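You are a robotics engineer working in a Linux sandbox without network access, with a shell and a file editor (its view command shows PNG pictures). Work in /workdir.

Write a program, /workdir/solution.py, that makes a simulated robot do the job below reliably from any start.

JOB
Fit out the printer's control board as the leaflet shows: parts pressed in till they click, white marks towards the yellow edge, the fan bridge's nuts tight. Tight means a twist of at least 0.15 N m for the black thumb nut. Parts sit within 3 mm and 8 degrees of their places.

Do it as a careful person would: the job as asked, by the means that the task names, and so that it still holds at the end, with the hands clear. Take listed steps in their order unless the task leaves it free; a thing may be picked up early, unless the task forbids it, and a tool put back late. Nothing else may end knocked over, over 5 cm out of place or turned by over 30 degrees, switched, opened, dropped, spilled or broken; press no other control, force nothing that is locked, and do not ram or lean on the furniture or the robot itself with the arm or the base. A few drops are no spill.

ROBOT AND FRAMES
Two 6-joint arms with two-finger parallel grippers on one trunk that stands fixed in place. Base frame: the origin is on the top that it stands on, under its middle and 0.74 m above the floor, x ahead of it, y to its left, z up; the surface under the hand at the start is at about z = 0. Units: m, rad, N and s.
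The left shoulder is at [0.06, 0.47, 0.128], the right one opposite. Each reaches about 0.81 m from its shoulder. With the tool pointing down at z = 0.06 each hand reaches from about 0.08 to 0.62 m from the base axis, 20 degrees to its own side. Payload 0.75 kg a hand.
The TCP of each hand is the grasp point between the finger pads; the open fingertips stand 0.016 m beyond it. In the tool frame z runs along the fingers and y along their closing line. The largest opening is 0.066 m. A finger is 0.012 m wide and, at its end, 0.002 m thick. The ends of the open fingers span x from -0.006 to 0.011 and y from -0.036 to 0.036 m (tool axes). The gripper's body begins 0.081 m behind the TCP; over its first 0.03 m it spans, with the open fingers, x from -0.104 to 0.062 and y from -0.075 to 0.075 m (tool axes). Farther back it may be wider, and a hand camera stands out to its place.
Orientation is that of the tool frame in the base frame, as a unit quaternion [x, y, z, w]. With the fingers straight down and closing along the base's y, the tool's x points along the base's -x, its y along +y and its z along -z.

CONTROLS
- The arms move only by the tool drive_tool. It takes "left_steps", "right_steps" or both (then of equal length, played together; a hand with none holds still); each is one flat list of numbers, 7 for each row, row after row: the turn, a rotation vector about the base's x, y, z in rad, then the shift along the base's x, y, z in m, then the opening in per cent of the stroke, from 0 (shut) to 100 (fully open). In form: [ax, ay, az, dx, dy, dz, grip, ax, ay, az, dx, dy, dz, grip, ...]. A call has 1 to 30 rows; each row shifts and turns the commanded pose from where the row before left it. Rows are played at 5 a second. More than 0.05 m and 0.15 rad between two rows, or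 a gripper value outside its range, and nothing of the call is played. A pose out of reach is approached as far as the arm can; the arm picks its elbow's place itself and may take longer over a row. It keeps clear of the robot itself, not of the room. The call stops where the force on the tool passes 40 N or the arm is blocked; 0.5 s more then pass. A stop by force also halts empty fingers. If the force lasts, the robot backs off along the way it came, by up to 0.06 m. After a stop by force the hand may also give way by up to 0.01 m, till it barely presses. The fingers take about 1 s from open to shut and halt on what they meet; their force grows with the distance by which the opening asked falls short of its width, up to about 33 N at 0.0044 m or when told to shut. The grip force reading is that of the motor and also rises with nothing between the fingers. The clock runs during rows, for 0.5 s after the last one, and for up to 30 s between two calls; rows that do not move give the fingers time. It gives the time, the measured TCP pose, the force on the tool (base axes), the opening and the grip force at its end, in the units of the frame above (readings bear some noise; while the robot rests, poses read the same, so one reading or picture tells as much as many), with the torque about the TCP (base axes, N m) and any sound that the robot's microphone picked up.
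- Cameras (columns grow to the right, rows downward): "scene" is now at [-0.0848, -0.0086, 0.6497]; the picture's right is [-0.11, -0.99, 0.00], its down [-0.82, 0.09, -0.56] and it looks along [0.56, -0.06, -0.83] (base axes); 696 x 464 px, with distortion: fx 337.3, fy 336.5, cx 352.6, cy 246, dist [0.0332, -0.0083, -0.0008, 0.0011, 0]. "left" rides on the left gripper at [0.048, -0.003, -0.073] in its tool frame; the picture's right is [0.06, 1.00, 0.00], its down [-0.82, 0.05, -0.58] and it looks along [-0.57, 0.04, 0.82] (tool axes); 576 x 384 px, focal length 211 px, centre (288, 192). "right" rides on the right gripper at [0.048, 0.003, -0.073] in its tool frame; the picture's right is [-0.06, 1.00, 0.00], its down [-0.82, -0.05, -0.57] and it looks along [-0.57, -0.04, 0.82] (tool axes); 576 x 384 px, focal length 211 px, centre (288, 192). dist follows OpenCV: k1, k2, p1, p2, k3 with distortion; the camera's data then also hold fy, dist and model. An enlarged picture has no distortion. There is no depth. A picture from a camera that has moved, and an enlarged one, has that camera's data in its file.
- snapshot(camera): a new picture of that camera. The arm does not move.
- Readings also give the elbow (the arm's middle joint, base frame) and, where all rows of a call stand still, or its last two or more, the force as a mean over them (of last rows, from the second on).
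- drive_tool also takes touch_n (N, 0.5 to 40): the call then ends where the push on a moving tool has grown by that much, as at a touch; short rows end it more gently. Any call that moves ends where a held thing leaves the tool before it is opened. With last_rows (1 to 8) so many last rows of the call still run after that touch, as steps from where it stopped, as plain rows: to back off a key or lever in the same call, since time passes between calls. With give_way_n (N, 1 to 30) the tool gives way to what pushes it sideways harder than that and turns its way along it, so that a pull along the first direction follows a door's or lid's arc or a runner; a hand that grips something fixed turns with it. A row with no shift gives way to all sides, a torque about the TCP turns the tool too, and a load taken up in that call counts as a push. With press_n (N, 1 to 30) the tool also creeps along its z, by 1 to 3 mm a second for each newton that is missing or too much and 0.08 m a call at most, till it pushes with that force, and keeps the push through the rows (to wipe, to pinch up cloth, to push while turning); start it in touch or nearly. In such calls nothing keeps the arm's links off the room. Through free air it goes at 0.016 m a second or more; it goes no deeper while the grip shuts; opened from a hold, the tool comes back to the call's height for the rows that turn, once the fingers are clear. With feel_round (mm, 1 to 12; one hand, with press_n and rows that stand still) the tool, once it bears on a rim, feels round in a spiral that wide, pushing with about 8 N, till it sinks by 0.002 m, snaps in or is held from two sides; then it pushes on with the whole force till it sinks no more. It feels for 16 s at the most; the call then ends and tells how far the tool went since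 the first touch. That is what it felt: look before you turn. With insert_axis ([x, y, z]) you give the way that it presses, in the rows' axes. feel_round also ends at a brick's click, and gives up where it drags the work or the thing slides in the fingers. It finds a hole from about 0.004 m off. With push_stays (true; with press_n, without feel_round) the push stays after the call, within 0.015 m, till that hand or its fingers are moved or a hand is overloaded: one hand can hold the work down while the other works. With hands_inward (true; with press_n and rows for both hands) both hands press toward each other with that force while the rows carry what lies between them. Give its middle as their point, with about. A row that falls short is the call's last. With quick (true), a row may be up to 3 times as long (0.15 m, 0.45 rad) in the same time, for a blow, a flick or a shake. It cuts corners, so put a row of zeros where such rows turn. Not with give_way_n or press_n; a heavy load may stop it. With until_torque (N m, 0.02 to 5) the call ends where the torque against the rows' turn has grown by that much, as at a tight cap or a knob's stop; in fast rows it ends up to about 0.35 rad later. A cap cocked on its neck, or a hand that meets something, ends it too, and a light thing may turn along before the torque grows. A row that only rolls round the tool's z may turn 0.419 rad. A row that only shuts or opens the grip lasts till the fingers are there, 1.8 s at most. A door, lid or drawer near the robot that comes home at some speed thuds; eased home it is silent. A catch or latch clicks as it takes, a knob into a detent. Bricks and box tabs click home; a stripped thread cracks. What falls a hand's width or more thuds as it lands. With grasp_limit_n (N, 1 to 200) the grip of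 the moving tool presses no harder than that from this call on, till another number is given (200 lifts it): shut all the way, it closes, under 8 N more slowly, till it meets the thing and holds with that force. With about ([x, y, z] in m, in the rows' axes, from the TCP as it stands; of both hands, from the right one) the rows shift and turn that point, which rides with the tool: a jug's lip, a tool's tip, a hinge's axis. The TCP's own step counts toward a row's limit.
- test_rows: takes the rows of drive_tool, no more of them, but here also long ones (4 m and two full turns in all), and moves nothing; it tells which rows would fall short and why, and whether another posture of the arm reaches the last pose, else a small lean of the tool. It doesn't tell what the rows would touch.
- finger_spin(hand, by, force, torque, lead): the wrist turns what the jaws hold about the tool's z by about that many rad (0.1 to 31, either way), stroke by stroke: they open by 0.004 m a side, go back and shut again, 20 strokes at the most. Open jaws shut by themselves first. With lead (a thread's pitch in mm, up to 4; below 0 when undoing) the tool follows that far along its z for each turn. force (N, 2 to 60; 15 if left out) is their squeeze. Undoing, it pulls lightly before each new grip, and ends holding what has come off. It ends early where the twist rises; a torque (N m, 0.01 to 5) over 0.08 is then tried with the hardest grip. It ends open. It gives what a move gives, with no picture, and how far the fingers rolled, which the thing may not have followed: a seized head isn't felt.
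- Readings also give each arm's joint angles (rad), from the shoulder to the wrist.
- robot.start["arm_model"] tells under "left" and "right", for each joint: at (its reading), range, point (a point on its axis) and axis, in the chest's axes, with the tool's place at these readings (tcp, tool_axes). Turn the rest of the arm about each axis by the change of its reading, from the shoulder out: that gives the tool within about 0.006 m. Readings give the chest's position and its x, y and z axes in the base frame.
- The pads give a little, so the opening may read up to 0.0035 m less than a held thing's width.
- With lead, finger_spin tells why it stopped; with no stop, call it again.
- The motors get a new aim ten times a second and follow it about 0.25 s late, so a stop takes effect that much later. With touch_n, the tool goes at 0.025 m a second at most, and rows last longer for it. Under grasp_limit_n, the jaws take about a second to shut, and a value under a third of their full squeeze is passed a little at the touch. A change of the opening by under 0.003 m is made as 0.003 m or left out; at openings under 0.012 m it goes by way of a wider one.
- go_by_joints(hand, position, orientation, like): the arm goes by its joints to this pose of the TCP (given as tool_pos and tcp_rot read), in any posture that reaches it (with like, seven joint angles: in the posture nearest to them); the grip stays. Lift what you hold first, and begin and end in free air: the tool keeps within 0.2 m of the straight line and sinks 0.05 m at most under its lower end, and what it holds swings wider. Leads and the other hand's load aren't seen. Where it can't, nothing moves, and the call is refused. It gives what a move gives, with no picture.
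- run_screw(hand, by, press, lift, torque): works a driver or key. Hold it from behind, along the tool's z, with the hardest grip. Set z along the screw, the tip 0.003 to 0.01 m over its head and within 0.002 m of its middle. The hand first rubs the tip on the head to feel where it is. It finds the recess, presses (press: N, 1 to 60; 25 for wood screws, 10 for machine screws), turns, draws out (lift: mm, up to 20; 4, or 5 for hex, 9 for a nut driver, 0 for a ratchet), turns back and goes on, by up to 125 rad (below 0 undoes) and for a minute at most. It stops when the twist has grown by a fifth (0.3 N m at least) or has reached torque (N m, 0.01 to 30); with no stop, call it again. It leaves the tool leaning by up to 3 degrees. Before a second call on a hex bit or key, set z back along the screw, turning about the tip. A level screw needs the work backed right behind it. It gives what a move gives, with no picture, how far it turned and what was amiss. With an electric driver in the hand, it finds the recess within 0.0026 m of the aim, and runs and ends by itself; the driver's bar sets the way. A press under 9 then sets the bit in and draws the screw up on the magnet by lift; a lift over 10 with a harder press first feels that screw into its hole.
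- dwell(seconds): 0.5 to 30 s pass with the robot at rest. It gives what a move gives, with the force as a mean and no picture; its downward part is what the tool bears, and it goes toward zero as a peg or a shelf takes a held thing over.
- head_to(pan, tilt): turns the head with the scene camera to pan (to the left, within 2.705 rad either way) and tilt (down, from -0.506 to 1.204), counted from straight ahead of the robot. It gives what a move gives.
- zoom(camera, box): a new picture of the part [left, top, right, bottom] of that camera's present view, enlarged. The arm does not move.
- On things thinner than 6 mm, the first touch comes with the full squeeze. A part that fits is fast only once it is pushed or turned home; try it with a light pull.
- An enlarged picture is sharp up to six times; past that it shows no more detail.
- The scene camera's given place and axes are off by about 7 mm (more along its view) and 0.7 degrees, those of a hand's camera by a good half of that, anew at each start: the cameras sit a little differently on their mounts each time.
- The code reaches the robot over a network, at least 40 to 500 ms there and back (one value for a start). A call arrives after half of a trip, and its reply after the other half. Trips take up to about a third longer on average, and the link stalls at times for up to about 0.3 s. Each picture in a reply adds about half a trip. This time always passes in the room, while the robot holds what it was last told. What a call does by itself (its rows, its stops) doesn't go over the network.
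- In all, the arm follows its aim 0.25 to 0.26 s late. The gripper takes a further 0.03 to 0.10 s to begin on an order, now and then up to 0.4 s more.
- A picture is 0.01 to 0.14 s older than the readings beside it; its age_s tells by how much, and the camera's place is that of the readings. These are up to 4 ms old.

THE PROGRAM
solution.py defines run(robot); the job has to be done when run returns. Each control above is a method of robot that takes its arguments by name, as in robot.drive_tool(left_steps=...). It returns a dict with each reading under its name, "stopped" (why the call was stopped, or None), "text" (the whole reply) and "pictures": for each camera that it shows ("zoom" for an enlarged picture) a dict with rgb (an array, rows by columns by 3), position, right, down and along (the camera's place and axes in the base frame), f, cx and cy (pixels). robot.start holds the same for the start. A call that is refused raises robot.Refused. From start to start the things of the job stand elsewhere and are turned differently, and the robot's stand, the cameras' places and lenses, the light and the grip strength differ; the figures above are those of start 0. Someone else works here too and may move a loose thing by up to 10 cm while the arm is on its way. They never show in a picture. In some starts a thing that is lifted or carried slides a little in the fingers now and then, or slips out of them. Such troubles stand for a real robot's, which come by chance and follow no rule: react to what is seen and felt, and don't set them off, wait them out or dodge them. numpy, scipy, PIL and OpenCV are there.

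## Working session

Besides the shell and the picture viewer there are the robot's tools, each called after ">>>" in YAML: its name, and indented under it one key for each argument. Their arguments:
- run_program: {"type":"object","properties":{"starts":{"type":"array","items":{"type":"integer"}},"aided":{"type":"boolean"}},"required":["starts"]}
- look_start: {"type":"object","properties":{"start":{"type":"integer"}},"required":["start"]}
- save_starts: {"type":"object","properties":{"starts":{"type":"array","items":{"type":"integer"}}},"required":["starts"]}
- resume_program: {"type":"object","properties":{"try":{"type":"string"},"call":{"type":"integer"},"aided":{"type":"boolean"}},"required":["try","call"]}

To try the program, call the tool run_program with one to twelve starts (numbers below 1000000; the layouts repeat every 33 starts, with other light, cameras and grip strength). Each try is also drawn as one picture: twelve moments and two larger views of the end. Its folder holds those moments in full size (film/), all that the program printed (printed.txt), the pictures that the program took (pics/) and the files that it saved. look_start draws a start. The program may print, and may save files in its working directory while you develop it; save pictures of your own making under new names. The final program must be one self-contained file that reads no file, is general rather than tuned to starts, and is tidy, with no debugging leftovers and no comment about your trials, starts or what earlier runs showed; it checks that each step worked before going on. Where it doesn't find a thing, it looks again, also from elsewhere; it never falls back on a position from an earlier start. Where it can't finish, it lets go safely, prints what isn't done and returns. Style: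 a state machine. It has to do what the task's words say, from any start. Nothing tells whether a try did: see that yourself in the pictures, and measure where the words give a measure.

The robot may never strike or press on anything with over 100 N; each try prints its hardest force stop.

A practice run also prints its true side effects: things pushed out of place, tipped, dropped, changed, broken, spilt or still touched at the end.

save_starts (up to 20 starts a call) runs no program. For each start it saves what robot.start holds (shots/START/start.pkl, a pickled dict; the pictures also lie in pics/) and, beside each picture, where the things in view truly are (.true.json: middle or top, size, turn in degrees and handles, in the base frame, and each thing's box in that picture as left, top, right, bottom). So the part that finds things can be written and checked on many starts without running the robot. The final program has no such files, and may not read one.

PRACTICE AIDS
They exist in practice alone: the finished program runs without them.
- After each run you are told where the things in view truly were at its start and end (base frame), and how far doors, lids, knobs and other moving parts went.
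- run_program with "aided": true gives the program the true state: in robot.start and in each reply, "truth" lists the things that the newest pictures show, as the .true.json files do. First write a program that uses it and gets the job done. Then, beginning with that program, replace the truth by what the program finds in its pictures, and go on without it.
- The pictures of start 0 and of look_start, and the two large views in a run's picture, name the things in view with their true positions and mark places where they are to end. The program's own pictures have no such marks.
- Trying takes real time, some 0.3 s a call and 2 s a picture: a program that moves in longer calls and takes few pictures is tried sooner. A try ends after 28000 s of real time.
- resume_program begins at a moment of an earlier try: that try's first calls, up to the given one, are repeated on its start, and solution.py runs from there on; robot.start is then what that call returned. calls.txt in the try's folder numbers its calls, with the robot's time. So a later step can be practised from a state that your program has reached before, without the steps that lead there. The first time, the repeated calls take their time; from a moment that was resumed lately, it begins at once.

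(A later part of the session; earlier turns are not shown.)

View /workdir/v/a.png

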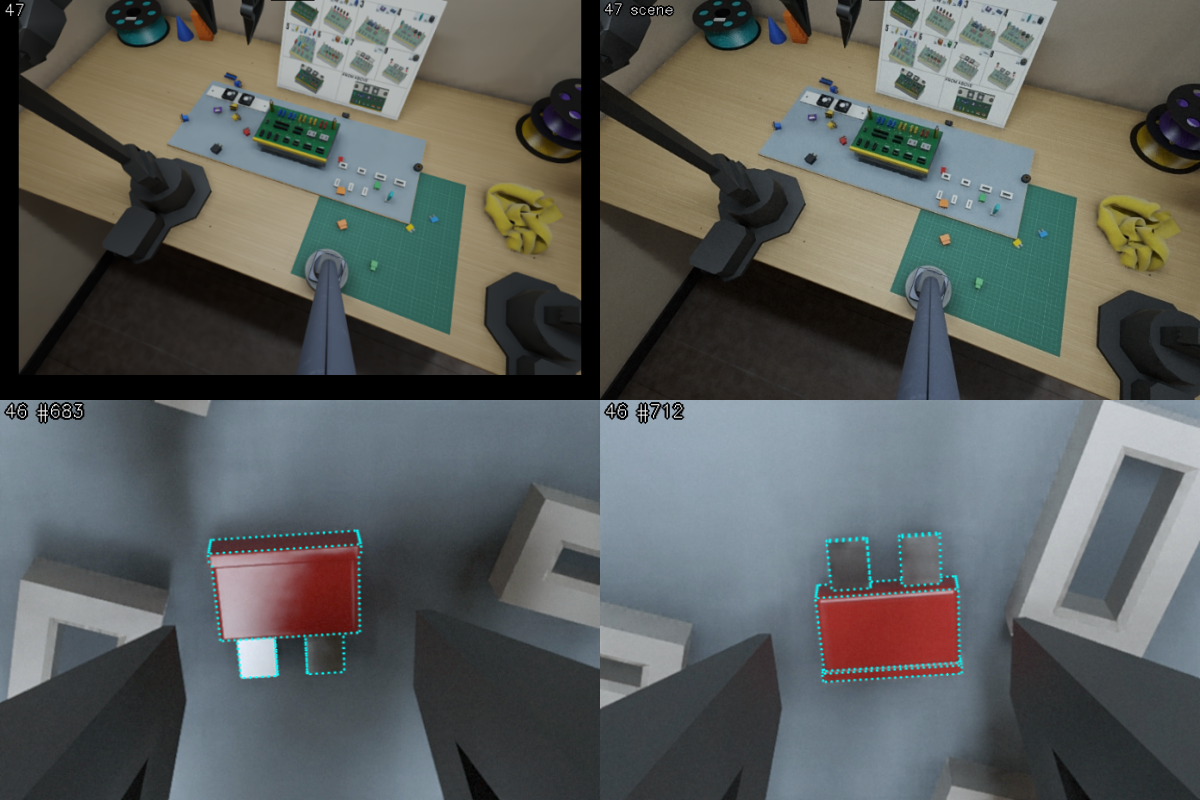

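```bash
cd /workdir; wc -l src/*.py; cat src/90_job.py
```

```text
   115 src/10_geometry.py
   145 src/20_shapes.py
   418 src/30_vision.py
   211 src/35_things.py
    80 src/40_kinematics.py
   239 src/50_rig.py
    73 src/55_calibration.py
   129 src/60_room.py
    76 src/65_spots.py
   307 src/70_survey.py
   191 src/75_finder.py
   342 src/80_planner.py
   550 src/90_job.py
  2876 total
# ---------------------------------------------------------------------------------------------
# The job
# ---------------------------------------------------------------------------------------------

# Tries to land a part, in mm beside its seat along the camera's view, where that camera judges worst.
ASIDES = (0, 0, 0, 1.2, -1.2, 2.2, -2.2)


class Job:
    """The state machine. Each state is a method that does one step, checks it, and returns the next state."""
    MOST_FAILURES = 14  # for one part
    TWIST = 0.26        # N m to which the nuts are tightened
    WRIST_RANGE = 2.7   # rad that the wrist rolls each way to turn them

    def __init__(self, robot):
        self.bench = Bench(robot)
        self.rig, self.room, self.finder = self.bench.rig, self.bench.room, Finder(self.bench)
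        self.todo = list(PLAN)
        self.planner = None     # for the part in hand
        self.part = None
        self.last_seen = None   # where that part was, if it has been lost
        self.arm = None         # the arm that last held it
        self.grasp = None       # with which the other hand is to take it over
        self.seat = None        # its pose in the board's frame when it is fitted
        self.board_in_doubt = False
        self.failures = self.passes = self.presses = self.clicks = self.strokes = 0

    def run(self, state):
        while state is not None:
            try:
                state = state()
            except Trouble as trouble:
                print(f"{state.__name__}: {trouble}")
                self.failures += trouble.weight
                self.board_in_doubt |= isinstance(trouble, Bump)
                state = self.recover if self.failures < self.MOST_FAILURES else self.give_up

    # ----- getting ready

    def prepare(self):
        bench = self.bench
        for arm in self.rig.arms:
            self.rig.follow(arm, arm.line(forward(arm.name, arm.home), 35), 1)
        bench.find_board()
        for arm in self.rig.arms:
            bench.calibrate(arm)
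        self.finder.survey()
        return self.locate_bridge

    def locate_bridge(self):
        """The bridge lies among the small parts, so the hands have to know where."""
        if self.finder.find(BRIDGE) is None:
            raise Missing("the fan bridge is not to be found")
        return self.begin_part

    def begin_part(self):
        if not self.todo:
            return self.finish
        self.planner = Planner(self.bench, *self.todo[0])
        self.part = self.last_seen = self.seat = None
        self.failures = self.strokes = 0
        return self.find

    def end_part(self):
        self.bench.parts.remove(self.part)
        self.bench.fitted.append((self.part.kind, self.seat))
        self.todo.pop(0)
        return self.begin_part

    # ----- getting a part into the right hand, the right way round

    def find(self):
        planner = self.planner
        self.part = self.finder.find(planner.kind, self.last_seen)
        if self.part is None:
            raise Missing(f"no {planner.kind.name} is to be found")
        if planner.kind is NUT:  # it goes on the nearest free stud
            self.todo.sort(key=lambda step: norm(carry(self.bench.board, step[1]) - self.part.middle))
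            planner.seat, planner.targets = shift(self.todo[0][1]), {}
        return self.pick

    def lose(self, why):
        """Forgets the part, but not where it was."""
        part, self.part, self.seat, self.strokes = self.part, None, None, 0
        self.last_seen = np.r_[part.middle[:2], BOARD_HEIGHT + 10 if over_board(self.bench.board, part.middle) else 10]
        self.bench.parts.remove(part)
        if part.holder is not None:
            part.holder.load = None
        raise Trouble(f"the {part.kind.name} {why}")

    def take(self, arm, grasp, back):
        """Closes a hand on the part, after a look from `back` mm short of it."""
        rig, bench, part = self.rig, self.bench, self.part
        loose, goal = part.holder is None, part.pose @ grasp.closing
        arm.grip, away = min(FULL_OPENING, grasp.width + 2 * SPARE), -goal[:3, 2]
        self.room.approach(arm, goal @ shift(-back * Z), *([30 * Z + 15 * away] * loose), 35 * away)
        expected = part.pose
        astray = np.eye(4) if loose else bench.compare_hands(part, arm)
        if not bench.watch(arm, part, 0.04, 2.5, astray=astray):
            rig.withdraw(arm, 40 * away)
            if loose:
                self.lose("is not where it was")
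            raise Trouble(f"the other hand does not see the {part.kind.name}")
        if loose:
            bench.ground(part)
        moved = gap(expected, part.pose, part.kind.shape.middle)
        if norm(moved[3:]) > (10 if loose else 7) or norm(moved[:3]) > (12 if loose else 7) * DEG:
            rig.withdraw(arm, 40 * away)
            raise Trouble(f"the {part.kind.name} is not as it was")
        rig.settle(arm, part.pose @ grasp.closing @ shift(-(back - 2) * Z), 1.2, 3.0, 2)
        rig.move(arm, part.pose @ grasp.closing, 5)
        rig.settle(arm, part.pose @ grasp.closing, 0.9, 0.8, 3)
        floor = hand_clearance(arm.tool[None], np.array([grasp.width]), SPARE, bench.floors())[0] if loose else np.inf
        if floor < 2.5 and carry(part.pose, part.kind.body.hull)[:, 2].max() - carry(arm.tool, TIP)[2] < 7:
            rig.move(arm, shift(-(max(0, floor) + 1) * Z) @ arm.tool)
        error = gap(part.pose @ grasp.closing, arm.tool, TIP)[3:] @ goal[:3, :3]
        rig.set_grip(arm, 0)
        if not -4.5 < arm.opening - grasp.width < 2.5 or arm.opening < 1:
            rig.set_grip(arm, grasp.width + 2 * SPARE + 3)
            rig.withdraw(arm, 45 * away)
            if loose:
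                self.lose("was missed")
            raise Trouble(f"the other hand missed the {part.kind.name}")
        if not loose:
            part.holder.load = None
        part.pinch(arm, shift(-error * (1, 0, 1)) @ inverse(grasp.tool))

    def pick(self):
        part, self.passes, self.seat = self.part, 0, None
        try:
            arm, grasp = self.planner.first_grasp(part)
        except Trouble:
            self.lose("cannot be taken as it seems to lie")
        self.bench.make_way(arm)
        self.take(arm, grasp, 17)
        self.rig.withdraw(arm, 40 * Z, 8)
        return self.inspect

    def inspect(self):
        """Sees how the part sits in the hand, and decides how to go on."""
        part = self.part
        self.measure_hold(0.07, 1.5)
        _, hold, self.grasp = self.planner.onward(part.holder, self.planner.hold(part), FETCHING_OUT + 1 + self.failures)
        if hold is None or self.grasp is not None and self.passes >= 4:
            return self.put_down
        if self.grasp is not None:
            return self.hand_over
        self.seat, self.clicks, self.presses, self.strokes = self.planner.best_seat(part), self.rig.clicks, 0, 0
        return {BRIDGE: self.lay_bridge, NUT: self.start_nut}.get(part.kind, self.insert)

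    def measure_hold(self, angle, distance, picture=None):
        part, arm = self.part, self.part.holder
        if arm.opening < 1:
            self.lose("has slipped out")
        if self.bench.watch(arm, part, angle, distance, picture) or self.bench.watch(arm, part, 0.2, 4.0):
            return
        if part.kind is not BRIDGE:
            picture = arm.close_up(around(carry(arm.tool, TIP), part.kind.shape.radius + 15))
            near, _ = patch_near(picture, part.kind.colour, carry(inverse(arm.mount), TIP), 30)
            fit = locate(picture, part.kind, near, self.bench.covers(arm, part))
            if fit.good:
                anew = sighted(part.kind, arm, fit)
                part.pose, part.covariance, part.sure = anew.pose, anew.covariance, 0.0
                return
        raise Trouble(f"the {part.kind.name} is not to be made out in the hand")

    def hand_over(self):
        part, grasp, giver = self.part, self.grasp, self.part.holder
        taker = self.rig.other(giver)
        self.passes += 1
        self.bench.make_way(giver)
        self.room.travel(giver, self.planner.meeting(part, grasp))
        self.take(taker, grasp, 20)
        self.rig.set_grip(giver, giver.opening + 1.2 + 2 * SPARE)
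        self.rig.withdraw(giver, -60 * giver.tool[:3, 2], 8)
        return self.inspect

    def let_go(self, spare, back=22):
        part, arm = self.part, self.part.holder
        self.rig.relax(arm)
        part.place, part.holder, arm.load, self.arm = part.pose, None, None, arm
        part.loosen(1.5 * DEG, 0.7)
        self.rig.set_grip(arm, arm.opening + 1.2 + 2 * spare)
        if back:
            self.rig.withdraw(arm, -back * arm.tool[:3, 2], 5)

    def set_down(self):
        arm = self.part.holder
        self.bench.make_way(arm)
        goal = self.planner.resting_place(self.part)
        self.room.approach(arm, shift(6 * Z) @ goal, 40 * Z)
        self.rig.settle(arm, goal, 3, 1, 2)
        self.let_go(SPARE)
        self.rig.withdraw(arm, 30 * Z)

    def put_down(self):
        """Sets the part down in the open, to take it anew."""
        self.set_down()
        self.lose("had to be set down")

    # ----- pressing a part in

    def see_socket(self, arm, picture, hidden):
        """The seat's pose in the base frame, as this picture shows it."""
        bench, pivot = self.bench, self.seat[:3, 3]
        matcher, expected = Matcher(picture, bench.looks, None, hidden), inverse(arm.pose) @ bench.board
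        spread = 1.5 * bench.calibration.spread(arm, pivot)
        fit = matcher.track(expected, spread + doubt(0.004, 1), pivot, 4, 0.66)
        if fit.edges < 0.62:
            fit = max(fit, matcher.track(expected, spread + doubt(0.016, 4), pivot, 5, 0.62), key=lambda fit: fit.score)
        if fit.edges < 0.35:
            self.board_in_doubt = True
            raise Trouble("the socket is not to be made out")
        if fit.edges > 0.5:
            bench.note_board(arm.pose @ fit.pose, pivot)
        return arm.pose @ fit.pose @ self.seat

    def socket_picture(self, arm):
        return arm.close_up(np.vstack([around(carry(self.bench.board, self.seat[:3, 3]), 32), carry(self.part.pose, self.part.kind.shape.hull)]))

    def sight(self, aside=0.0):
        """Sees the held part and its socket in one picture. Returns the seat's pose, so many mm off along the view."""
        arm = self.part.holder
        picture = self.socket_picture(arm)
        self.measure_hold(0.03, 0.7, picture)
        socket = self.see_socket(arm, picture, self.bench.covers(arm))
        return shift(aside * unit((socket - arm.pose)[:3, 3] * (1, 1, 0))) @ socket

    def offset(self, socket):
        """The held part's turn from its seat, and where the end of its stem is from the socket's mouth."""
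        end = (0, 0, -self.part.kind.stem)
        T = inverse(socket) @ self.part.pose
        return turn_vector(T[:3, :3]), carry(T, end)

    def hover(self, socket, height):
        """The tool's pose that holds the end of the part's stem so high over the socket's mouth."""
        return socket @ shift((self.part.kind.stem + height) * Z) @ inverse(self.part.place)

    def bring(self, rim):
        """Brings the held part over a rim that lies so high over its socket's mouth."""
        arm = self.part.holder
        self.bench.make_way(arm)
        self.room.approach(arm, self.hover(self.bench.board @ self.seat, rim + 7), 45 * Z, 25 * Z)

    def land(self, rim, points, aside):
        """Lowers the held part gently on that rim, steering by some points of it. Returns the seat's pose."""
        rig, part, arm = self.rig, self.part, self.part.holder
        socket = self.sight(aside)
        rig.settle(arm, self.hover(socket, rim + 2.5), 0.55, 1.5, 7, carry(part.place, points))
        heights = list(self.offset(socket)[1][2] + np.array([4, 2, 0]))
        while heights[-1] > rim - 3 and np.diff(heights[-3:]).min() < -0.6 and len(heights) < 10:
            rig.move(arm, self.hover(socket, heights[-1] - 2), 3)
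            heights.append(self.offset(socket)[1][2])
        rig.push(arm, carry(part.pose, np.mean(points, 0)), [-4 * socket[:3, 2]] * 3)
        return socket

    def lift_off(self, rim, socket):
        """Lifts the held part clear of that rim, if it comes free; if it holds on to the board, it is let down again."""
        rig, arm = self.rig, self.part.holder
        rig.relax(arm)
        start, heights = arm.tool, [self.offset(socket)[1][2]]
        for pull in (5, 6, 7, 8, 9):
            rig.withdraw(arm, pull * Z, 3)
            heights.append(self.offset(socket)[1][2])
            if (heights[-2] < rim - 2 or self.part.kind is NUT) and self.has_risen(socket):
                break
            if heights[-1] > max(rim, heights[0]) + 3.5:
                return True
        rig.move(arm, start, 3)
        return False

    def has_risen(self, socket):
        """Whether the board is no longer to be seen as low as it was."""
        arm = self.part.holder
        try:
            return (self.see_socket(arm, self.socket_picture(arm), self.bench.covers(arm)) - socket)[2, 3] > 2.2
        except Trouble:
            return True

    def insert(self):
        part, arm = self.part, self.part.holder
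        self.bring(0)
        for aside in ASIDES:
            self.land(0, [(0, 0, -part.kind.stem)], aside)
            socket = self.sight(aside)
            if self.push_in(socket):
                return self.release
            _, at = self.offset(socket)
            if -2.6 < at[2] < 2.5:  # it stands on the socket's rim, which tells how far from the camera it is
                ray = unit(part.middle - arm.pose[:3, 3])
                part.pose = shift(ray * np.clip((at[2] + 0.4) / -(ray @ socket[:3, 2]), -2, 3)) @ part.pose
            if not self.lift_off(0, socket):
                return self.release
        raise Trouble(f"the {part.kind.name} does not go in")

    def push_in(self, socket):
        """Pushes harder and harder, as long as the part goes straight in. Says whether it is in."""
        rig, part, arm = self.rig, self.part, self.part.holder
        (turned, first), bias = self.offset(socket), np.zeros(3)
        astray = norm(first[:2]) + 10 * abs(turned[2])
        if rig.clicks > self.clicks or astray > 1.6 + 0.4 * (first[2] < -1.8) or first[2] < 0.7 - part.kind.stem:
            return rig.clicks > self.clicks
        for force in (9, 14, 18, 22, 25):
            sway = np.r_[-socket[:3, :3] @ (turned + bias), 0, 0, 0]
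            stopped = rig.push(arm, carry(part.pose, (0, 0, 0)), [-force * socket[:3, 2]] * 3, [sway] * 3)["stopped"]
            turned, at = self.offset(socket)
            bias += 0.7 * (turned - np.clip(turned, -1 * DEG, 1 * DEG))
            if rig.clicks > self.clicks:
                return True
            stuck = at[2] > -3.2 and at[2] > max(-1.8, first[2] - 0.6) or at[2] > -2.5 and force > 14
            if stopped or norm((at - first)[:2]) > 2.5 or at[2] < -3 - part.kind.stem or stuck and (force > 9 or astray > 0.9):
                return False
        return True

    def release(self):
        self.let_go(RELEASE)
        return self.check

    def see_placed(self, angle=0.04):
        """Looks at the part that has been let go. Returns its seat's pose in the base frame."""
        bench, part, arm = self.bench, self.part, self.arm
        picture = self.socket_picture(arm)
        if not (bench.watch(arm, part, angle, 1.5, picture) or bench.watch(arm, part, 0.15, 4.0, picture)):
            self.rig.withdraw(arm, 40 * Z)
            self.board_in_doubt = True
            if self.is_fixed():
                raise Trouble(f"the {part.kind.name} is not to be made out at its place")
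            self.lose("is not at its place")
        return self.see_socket(arm, picture, bench.covers(arm) + in_view(arm, [(part.kind.body, part.pose)]))

    def misfit(self):
        """The turn and shift of the part that has been let go from its seat."""
        placed = inverse(self.see_placed()) @ self.part.pose
        return min((gap(np.eye(4), placed @ S) for S in self.part.kind.symmetry), key=lambda error: norm(error[:3]))

    def is_fixed(self):
        """Whether the part has clicked, or the nut is well on its thread."""
        return self.seat is not None and (self.strokes > 2 if self.part.kind is NUT else self.rig.clicks > self.clicks)

    def check(self):
        """Looks whether the part sits home; it is pressed on till it has clicked and stands straight."""
        error, clicked = self.misfit(), self.rig.clicks > self.clicks
        if norm(error[3:5]) > 2.7 or norm(error[:3]) > 14 * DEG or self.presses == 2 and not clicked:
            self.rig.withdraw(self.arm, 40 * Z)
            raise Trouble(f"the {self.part.kind.name} does not sit home")
        if clicked and (norm(error[:3]) < 4.5 * DEG or self.presses):
            self.rig.withdraw(self.arm, 30 * Z)
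            return self.end_part
        return self.press

    def press(self):
        """Presses the part home with the shut fingertips."""
        rig, part, arm = self.rig, self.part, self.arm
        top, down, clicks = carry(part.pose, part.kind.top), -self.bench.board[:3, 2], rig.clicks
        self.presses += 1
        rig.set_grip(arm, 0)
        over = shift(top - carry(arm.tool, TIP)) @ arm.tool
        rig.move(arm, shift(4 * Z) @ over, 6)
        rig.settle(arm, shift(3 * Z) @ over, 0.8, 1.5, 3)
        rig.move(arm, shift(-1 * Z) @ over, 2)
        for force in (10, 17, 23, 28)[:2 if clicks > self.clicks else None]:
            sway = np.r_[gap(arm.tool, over)[:3], 0, 0, 0]
            if rig.push(arm, carry(arm.tool, TIP), [force * down] * 4, [sway] * 4)["stopped"] or rig.clicks > clicks:
                break
        rig.relax(arm)
        rig.withdraw(arm, 20 * Z, 6)
        rig.set_grip(arm, 30)
        part.loosen(2 * DEG, 2)
        return self.check

    # ----- the bridge and its nuts

    def lay_bridge(self):
        rig, part, arm = self.rig, self.part, self.part.holder
        self.bring(STUD)
        for aside in ASIDES:
            socket = self.land(STUD, [(0, y, 0) for _, y, _ in POSTS], aside)
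            for _ in range(5):
                height = self.offset(socket)[1][2]
                rig.push(arm, part.middle, [-4 * socket[:3, 2]] * 3, [np.r_[gap(part.pose, socket)[:3], 0, 0, 0]] * 3)
                if self.offset(socket)[1][2] > height - 0.6:
                    break
            socket = self.sight()
            if self.offset(socket)[1][2] < 2.5:
                self.let_go(RELEASE + 1)
                rig.withdraw(arm, 25 * Z)
                return self.check_bridge
            self.lift_off(STUD, socket)
        raise Trouble("the fan bridge does not go over its studs")

    def check_bridge(self):
        error = self.misfit()
        if norm(error[3:5]) > 3.5 or error[5] > 4.5 or norm(error[:3]) > 2.5 * DEG:
            raise Trouble("the fan bridge sits askew")
        return self.end_part

    def start_nut(self):
        """Sets the nut on its stud and gives it a first turn; a short one, if it is not held on the wrist's axis."""
        part, arm = self.part, self.part.holder
        self.bring(STUD_END)
        for aside in ASIDES:
            self.land(STUD_END, [(0, 0, 0)], aside)
            self.strokes, socket = 1, self.sight(aside)
            if norm(self.offset(socket)[1][:2]) < 1.3:
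                wobble = norm(part.place[:2, 3]) + lean(part.place) / DEG
                stroke = 2 * np.arcsin(3 / wobble) if wobble > 3 else np.inf
                self.rig.roll(arm, min(stroke, self.WRIST_RANGE - arm.motors[5]), 0.2, until_torque=0.15)
                socket = self.sight(aside)
                if norm(self.offset(socket)[1][:2]) < 1.8:
                    return self.screw
            if not self.lift_off(STUD_END, socket):
                return self.screw
            self.strokes = 0
        raise Trouble("the nut does not find its stud")

    def regrip(self, roll):
        """Takes the nut anew, square to its stud, with the wrist rolled to this angle. Returns the nut's height."""
        rig, part = self.rig, self.part
        if part.holder is not None:
            self.let_go(8, 0)
        arm = self.arm

        def grip_pose(seat, height, roll):
            joints = backward(arm.name, arm.eased(seat @ pose(DOWN, (0, 0, height + 4 + TIP[2]))))
            return forward(arm.name, np.r_[joints[:5], roll])

        seat = self.bench.board @ self.seat
        above = grip_pose(seat, np.clip(self.offset(seat)[1][2], 0, STUD_END) + 12, arm.joints[5])
        if norm(gap(arm.tool, above)[3:]) > 35:
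            self.bench.make_way(arm)
            self.room.travel(arm, backward(arm.name, arm.eased(shift(30 * Z) @ above)))
        rig.move(arm, above)
        rig.relax(arm)
        rig.roll(arm, roll - arm.motors[5])
        seat = self.see_placed(0.15)
        turned, at = self.offset(seat)
        if norm(at[:2]) > 3 or lean(pose(DOWN) @ inverse(seat) @ part.pose) > 15 * DEG:
            self.strokes = part.sure = 0
            raise Trouble("the nut is off its stud")
        part.place = seat @ pose(spin(2, turned[2]), at[2] * Z)
        rig.settle(arm, grip_pose(seat, np.clip(at[2] - 1, 0, STUD_END), arm.joints[5]), 0.6, 1.3, 4, [TIP[2] * Z])
        rig.set_grip(arm, 0)
        part.pinch(arm, inverse(arm.tool) @ part.pose)
        if abs(arm.opening - 22.5) > 2.5:
            raise Trouble("the fingers missed the nut")
        return at[2]

    def screw(self):
        """Turns the nut on by one stroke of the wrist."""
        self.part.sure = np.inf
        height = self.regrip(-self.WRIST_RANGE)
        rig, arm = self.rig, self.arm
        self.strokes += 1
        if height > max(5, STUD_END + 3 - 0.6 * self.strokes):
            self.strokes = 0
            raise Trouble("the nut does not take the thread")
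        if self.strokes > 16:
            raise Trouble("the nut does not get tight")
        rig.push(arm, self.part.middle, [-(3 if self.strokes < 4 else 0.1) * Z] * 2)
        return self.screw if rig.roll(arm, 2 * self.WRIST_RANGE, 0.3, until_torque=0.13) else self.tighten

    def tighten(self):
        """Turns on by small steps, till the nut holds against the twist."""
        arm, twists = self.arm, [0.0, 0.0]
        while arm.motors[5] < self.WRIST_RANGE + 0.1 and len(twists) < 14:
            self.rig.roll(arm, 0.05)
            twists.append(-arm.torque @ arm.tool[:3, 2])
            if min(twists[-2:]) > self.TWIST or np.sum(np.array(twists) > 0.75 * self.TWIST) > 6:
                self.let_go(8)
                return self.check_nut
        return self.screw

    def check_nut(self):
        """A nut that is tight before it is down has jammed, and is undone by a stroke."""
        if self.offset(self.see_placed(0.15))[1][2] < (4.6 if self.strokes > 5 else 3.5):
            self.rig.withdraw(self.arm, 30 * Z)
            return self.end_part
        self.regrip(self.WRIST_RANGE)
        self.rig.roll(self.arm, -2 * self.WRIST_RANGE, 0.3)
        self.strokes = 1
        raise Trouble("the nut had jammed")

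    # ----- when things go wrong

    def recover(self):
        if self.bench.leaflet is None:
            return self.prepare
        if self.planner is None:
            return self.locate_bridge
        self.planner.whim, self.planner.targets = 0.1 * self.failures, {}
        for arm in self.rig.arms:
            self.rig.relax(arm)
        part = self.part
        if part is not None and part.holder is not None and (self.strokes or self.is_fixed()):
            self.let_go(8 if part.kind is NUT else RELEASE)
        self.draw_back()
        if self.board_in_doubt:
            self.board_in_doubt = False
            self.bench.follow_board()
        if part is None:
            return self.find
        part.loosen(3 * DEG, 2)
        if part.holder is not None:
            return self.put_down if self.failures % 4 == 0 and part.holder.opening > 1 else self.inspect
        if self.strokes or self.is_fixed():
            part.place = self.bench.board @ self.seat @ shift(max(0, STUD_END - self.strokes) * Z * (part.kind is NUT))
            return self.screw if part.kind is NUT else self.check_again
        return self.pick

    def draw_back(self):
        """Takes the hands away from the board and from each other."""
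        for arm in self.rig.arms:
            tips, other = carry(arm.tool, TIP), self.rig.other(arm)
            if arm.load is None and other.load is not None and norm(tips - other.load.middle) < 70:
                self.rig.set_grip(arm, max(arm.grip, arm.opening + 2 * SPARE))
                self.rig.withdraw(arm, -50 * arm.tool[:3, 2])
            elif over_board(self.bench.board, tips) and tips[2] < BOARD_HEIGHT + 70:
                self.rig.withdraw(arm, 25 * Z)

    def check_again(self):
        """Looks from elsewhere at a part that has clicked, but did not seem to sit home."""
        views = [self.arm.pose]
        for _ in range(3):
            self.arm = self.finder.look_at(self.part.middle, (125, 200), earlier=views) or self.arm
            views.append(self.arm.pose)
            with contextlib.suppress(Trouble):
                error = self.misfit()
                if norm(error[3:]) < 3.5 and norm(error[:3]) < 8 * DEG:
                    return self.end_part
        print(f"Not sure: the {self.part.kind.name} has clicked, but was not seen to sit right")
        return self.end_part

    def give_up(self):
        """Lets go of everything, and says what is left."""
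        print("Not done:", ", ".join(kind.name for kind, _ in self.todo))
        with contextlib.suppress(Trouble):
            if self.part is not None and self.part.holder is not None:
                self.set_down()
        return self.finish

    def finish(self):
        for arm in self.rig.arms:
            with contextlib.suppress(Trouble):
                self.bench.park(arm)
        return None


def run(robot):
    job = Job(robot)
    job.run(job.prepare)
```

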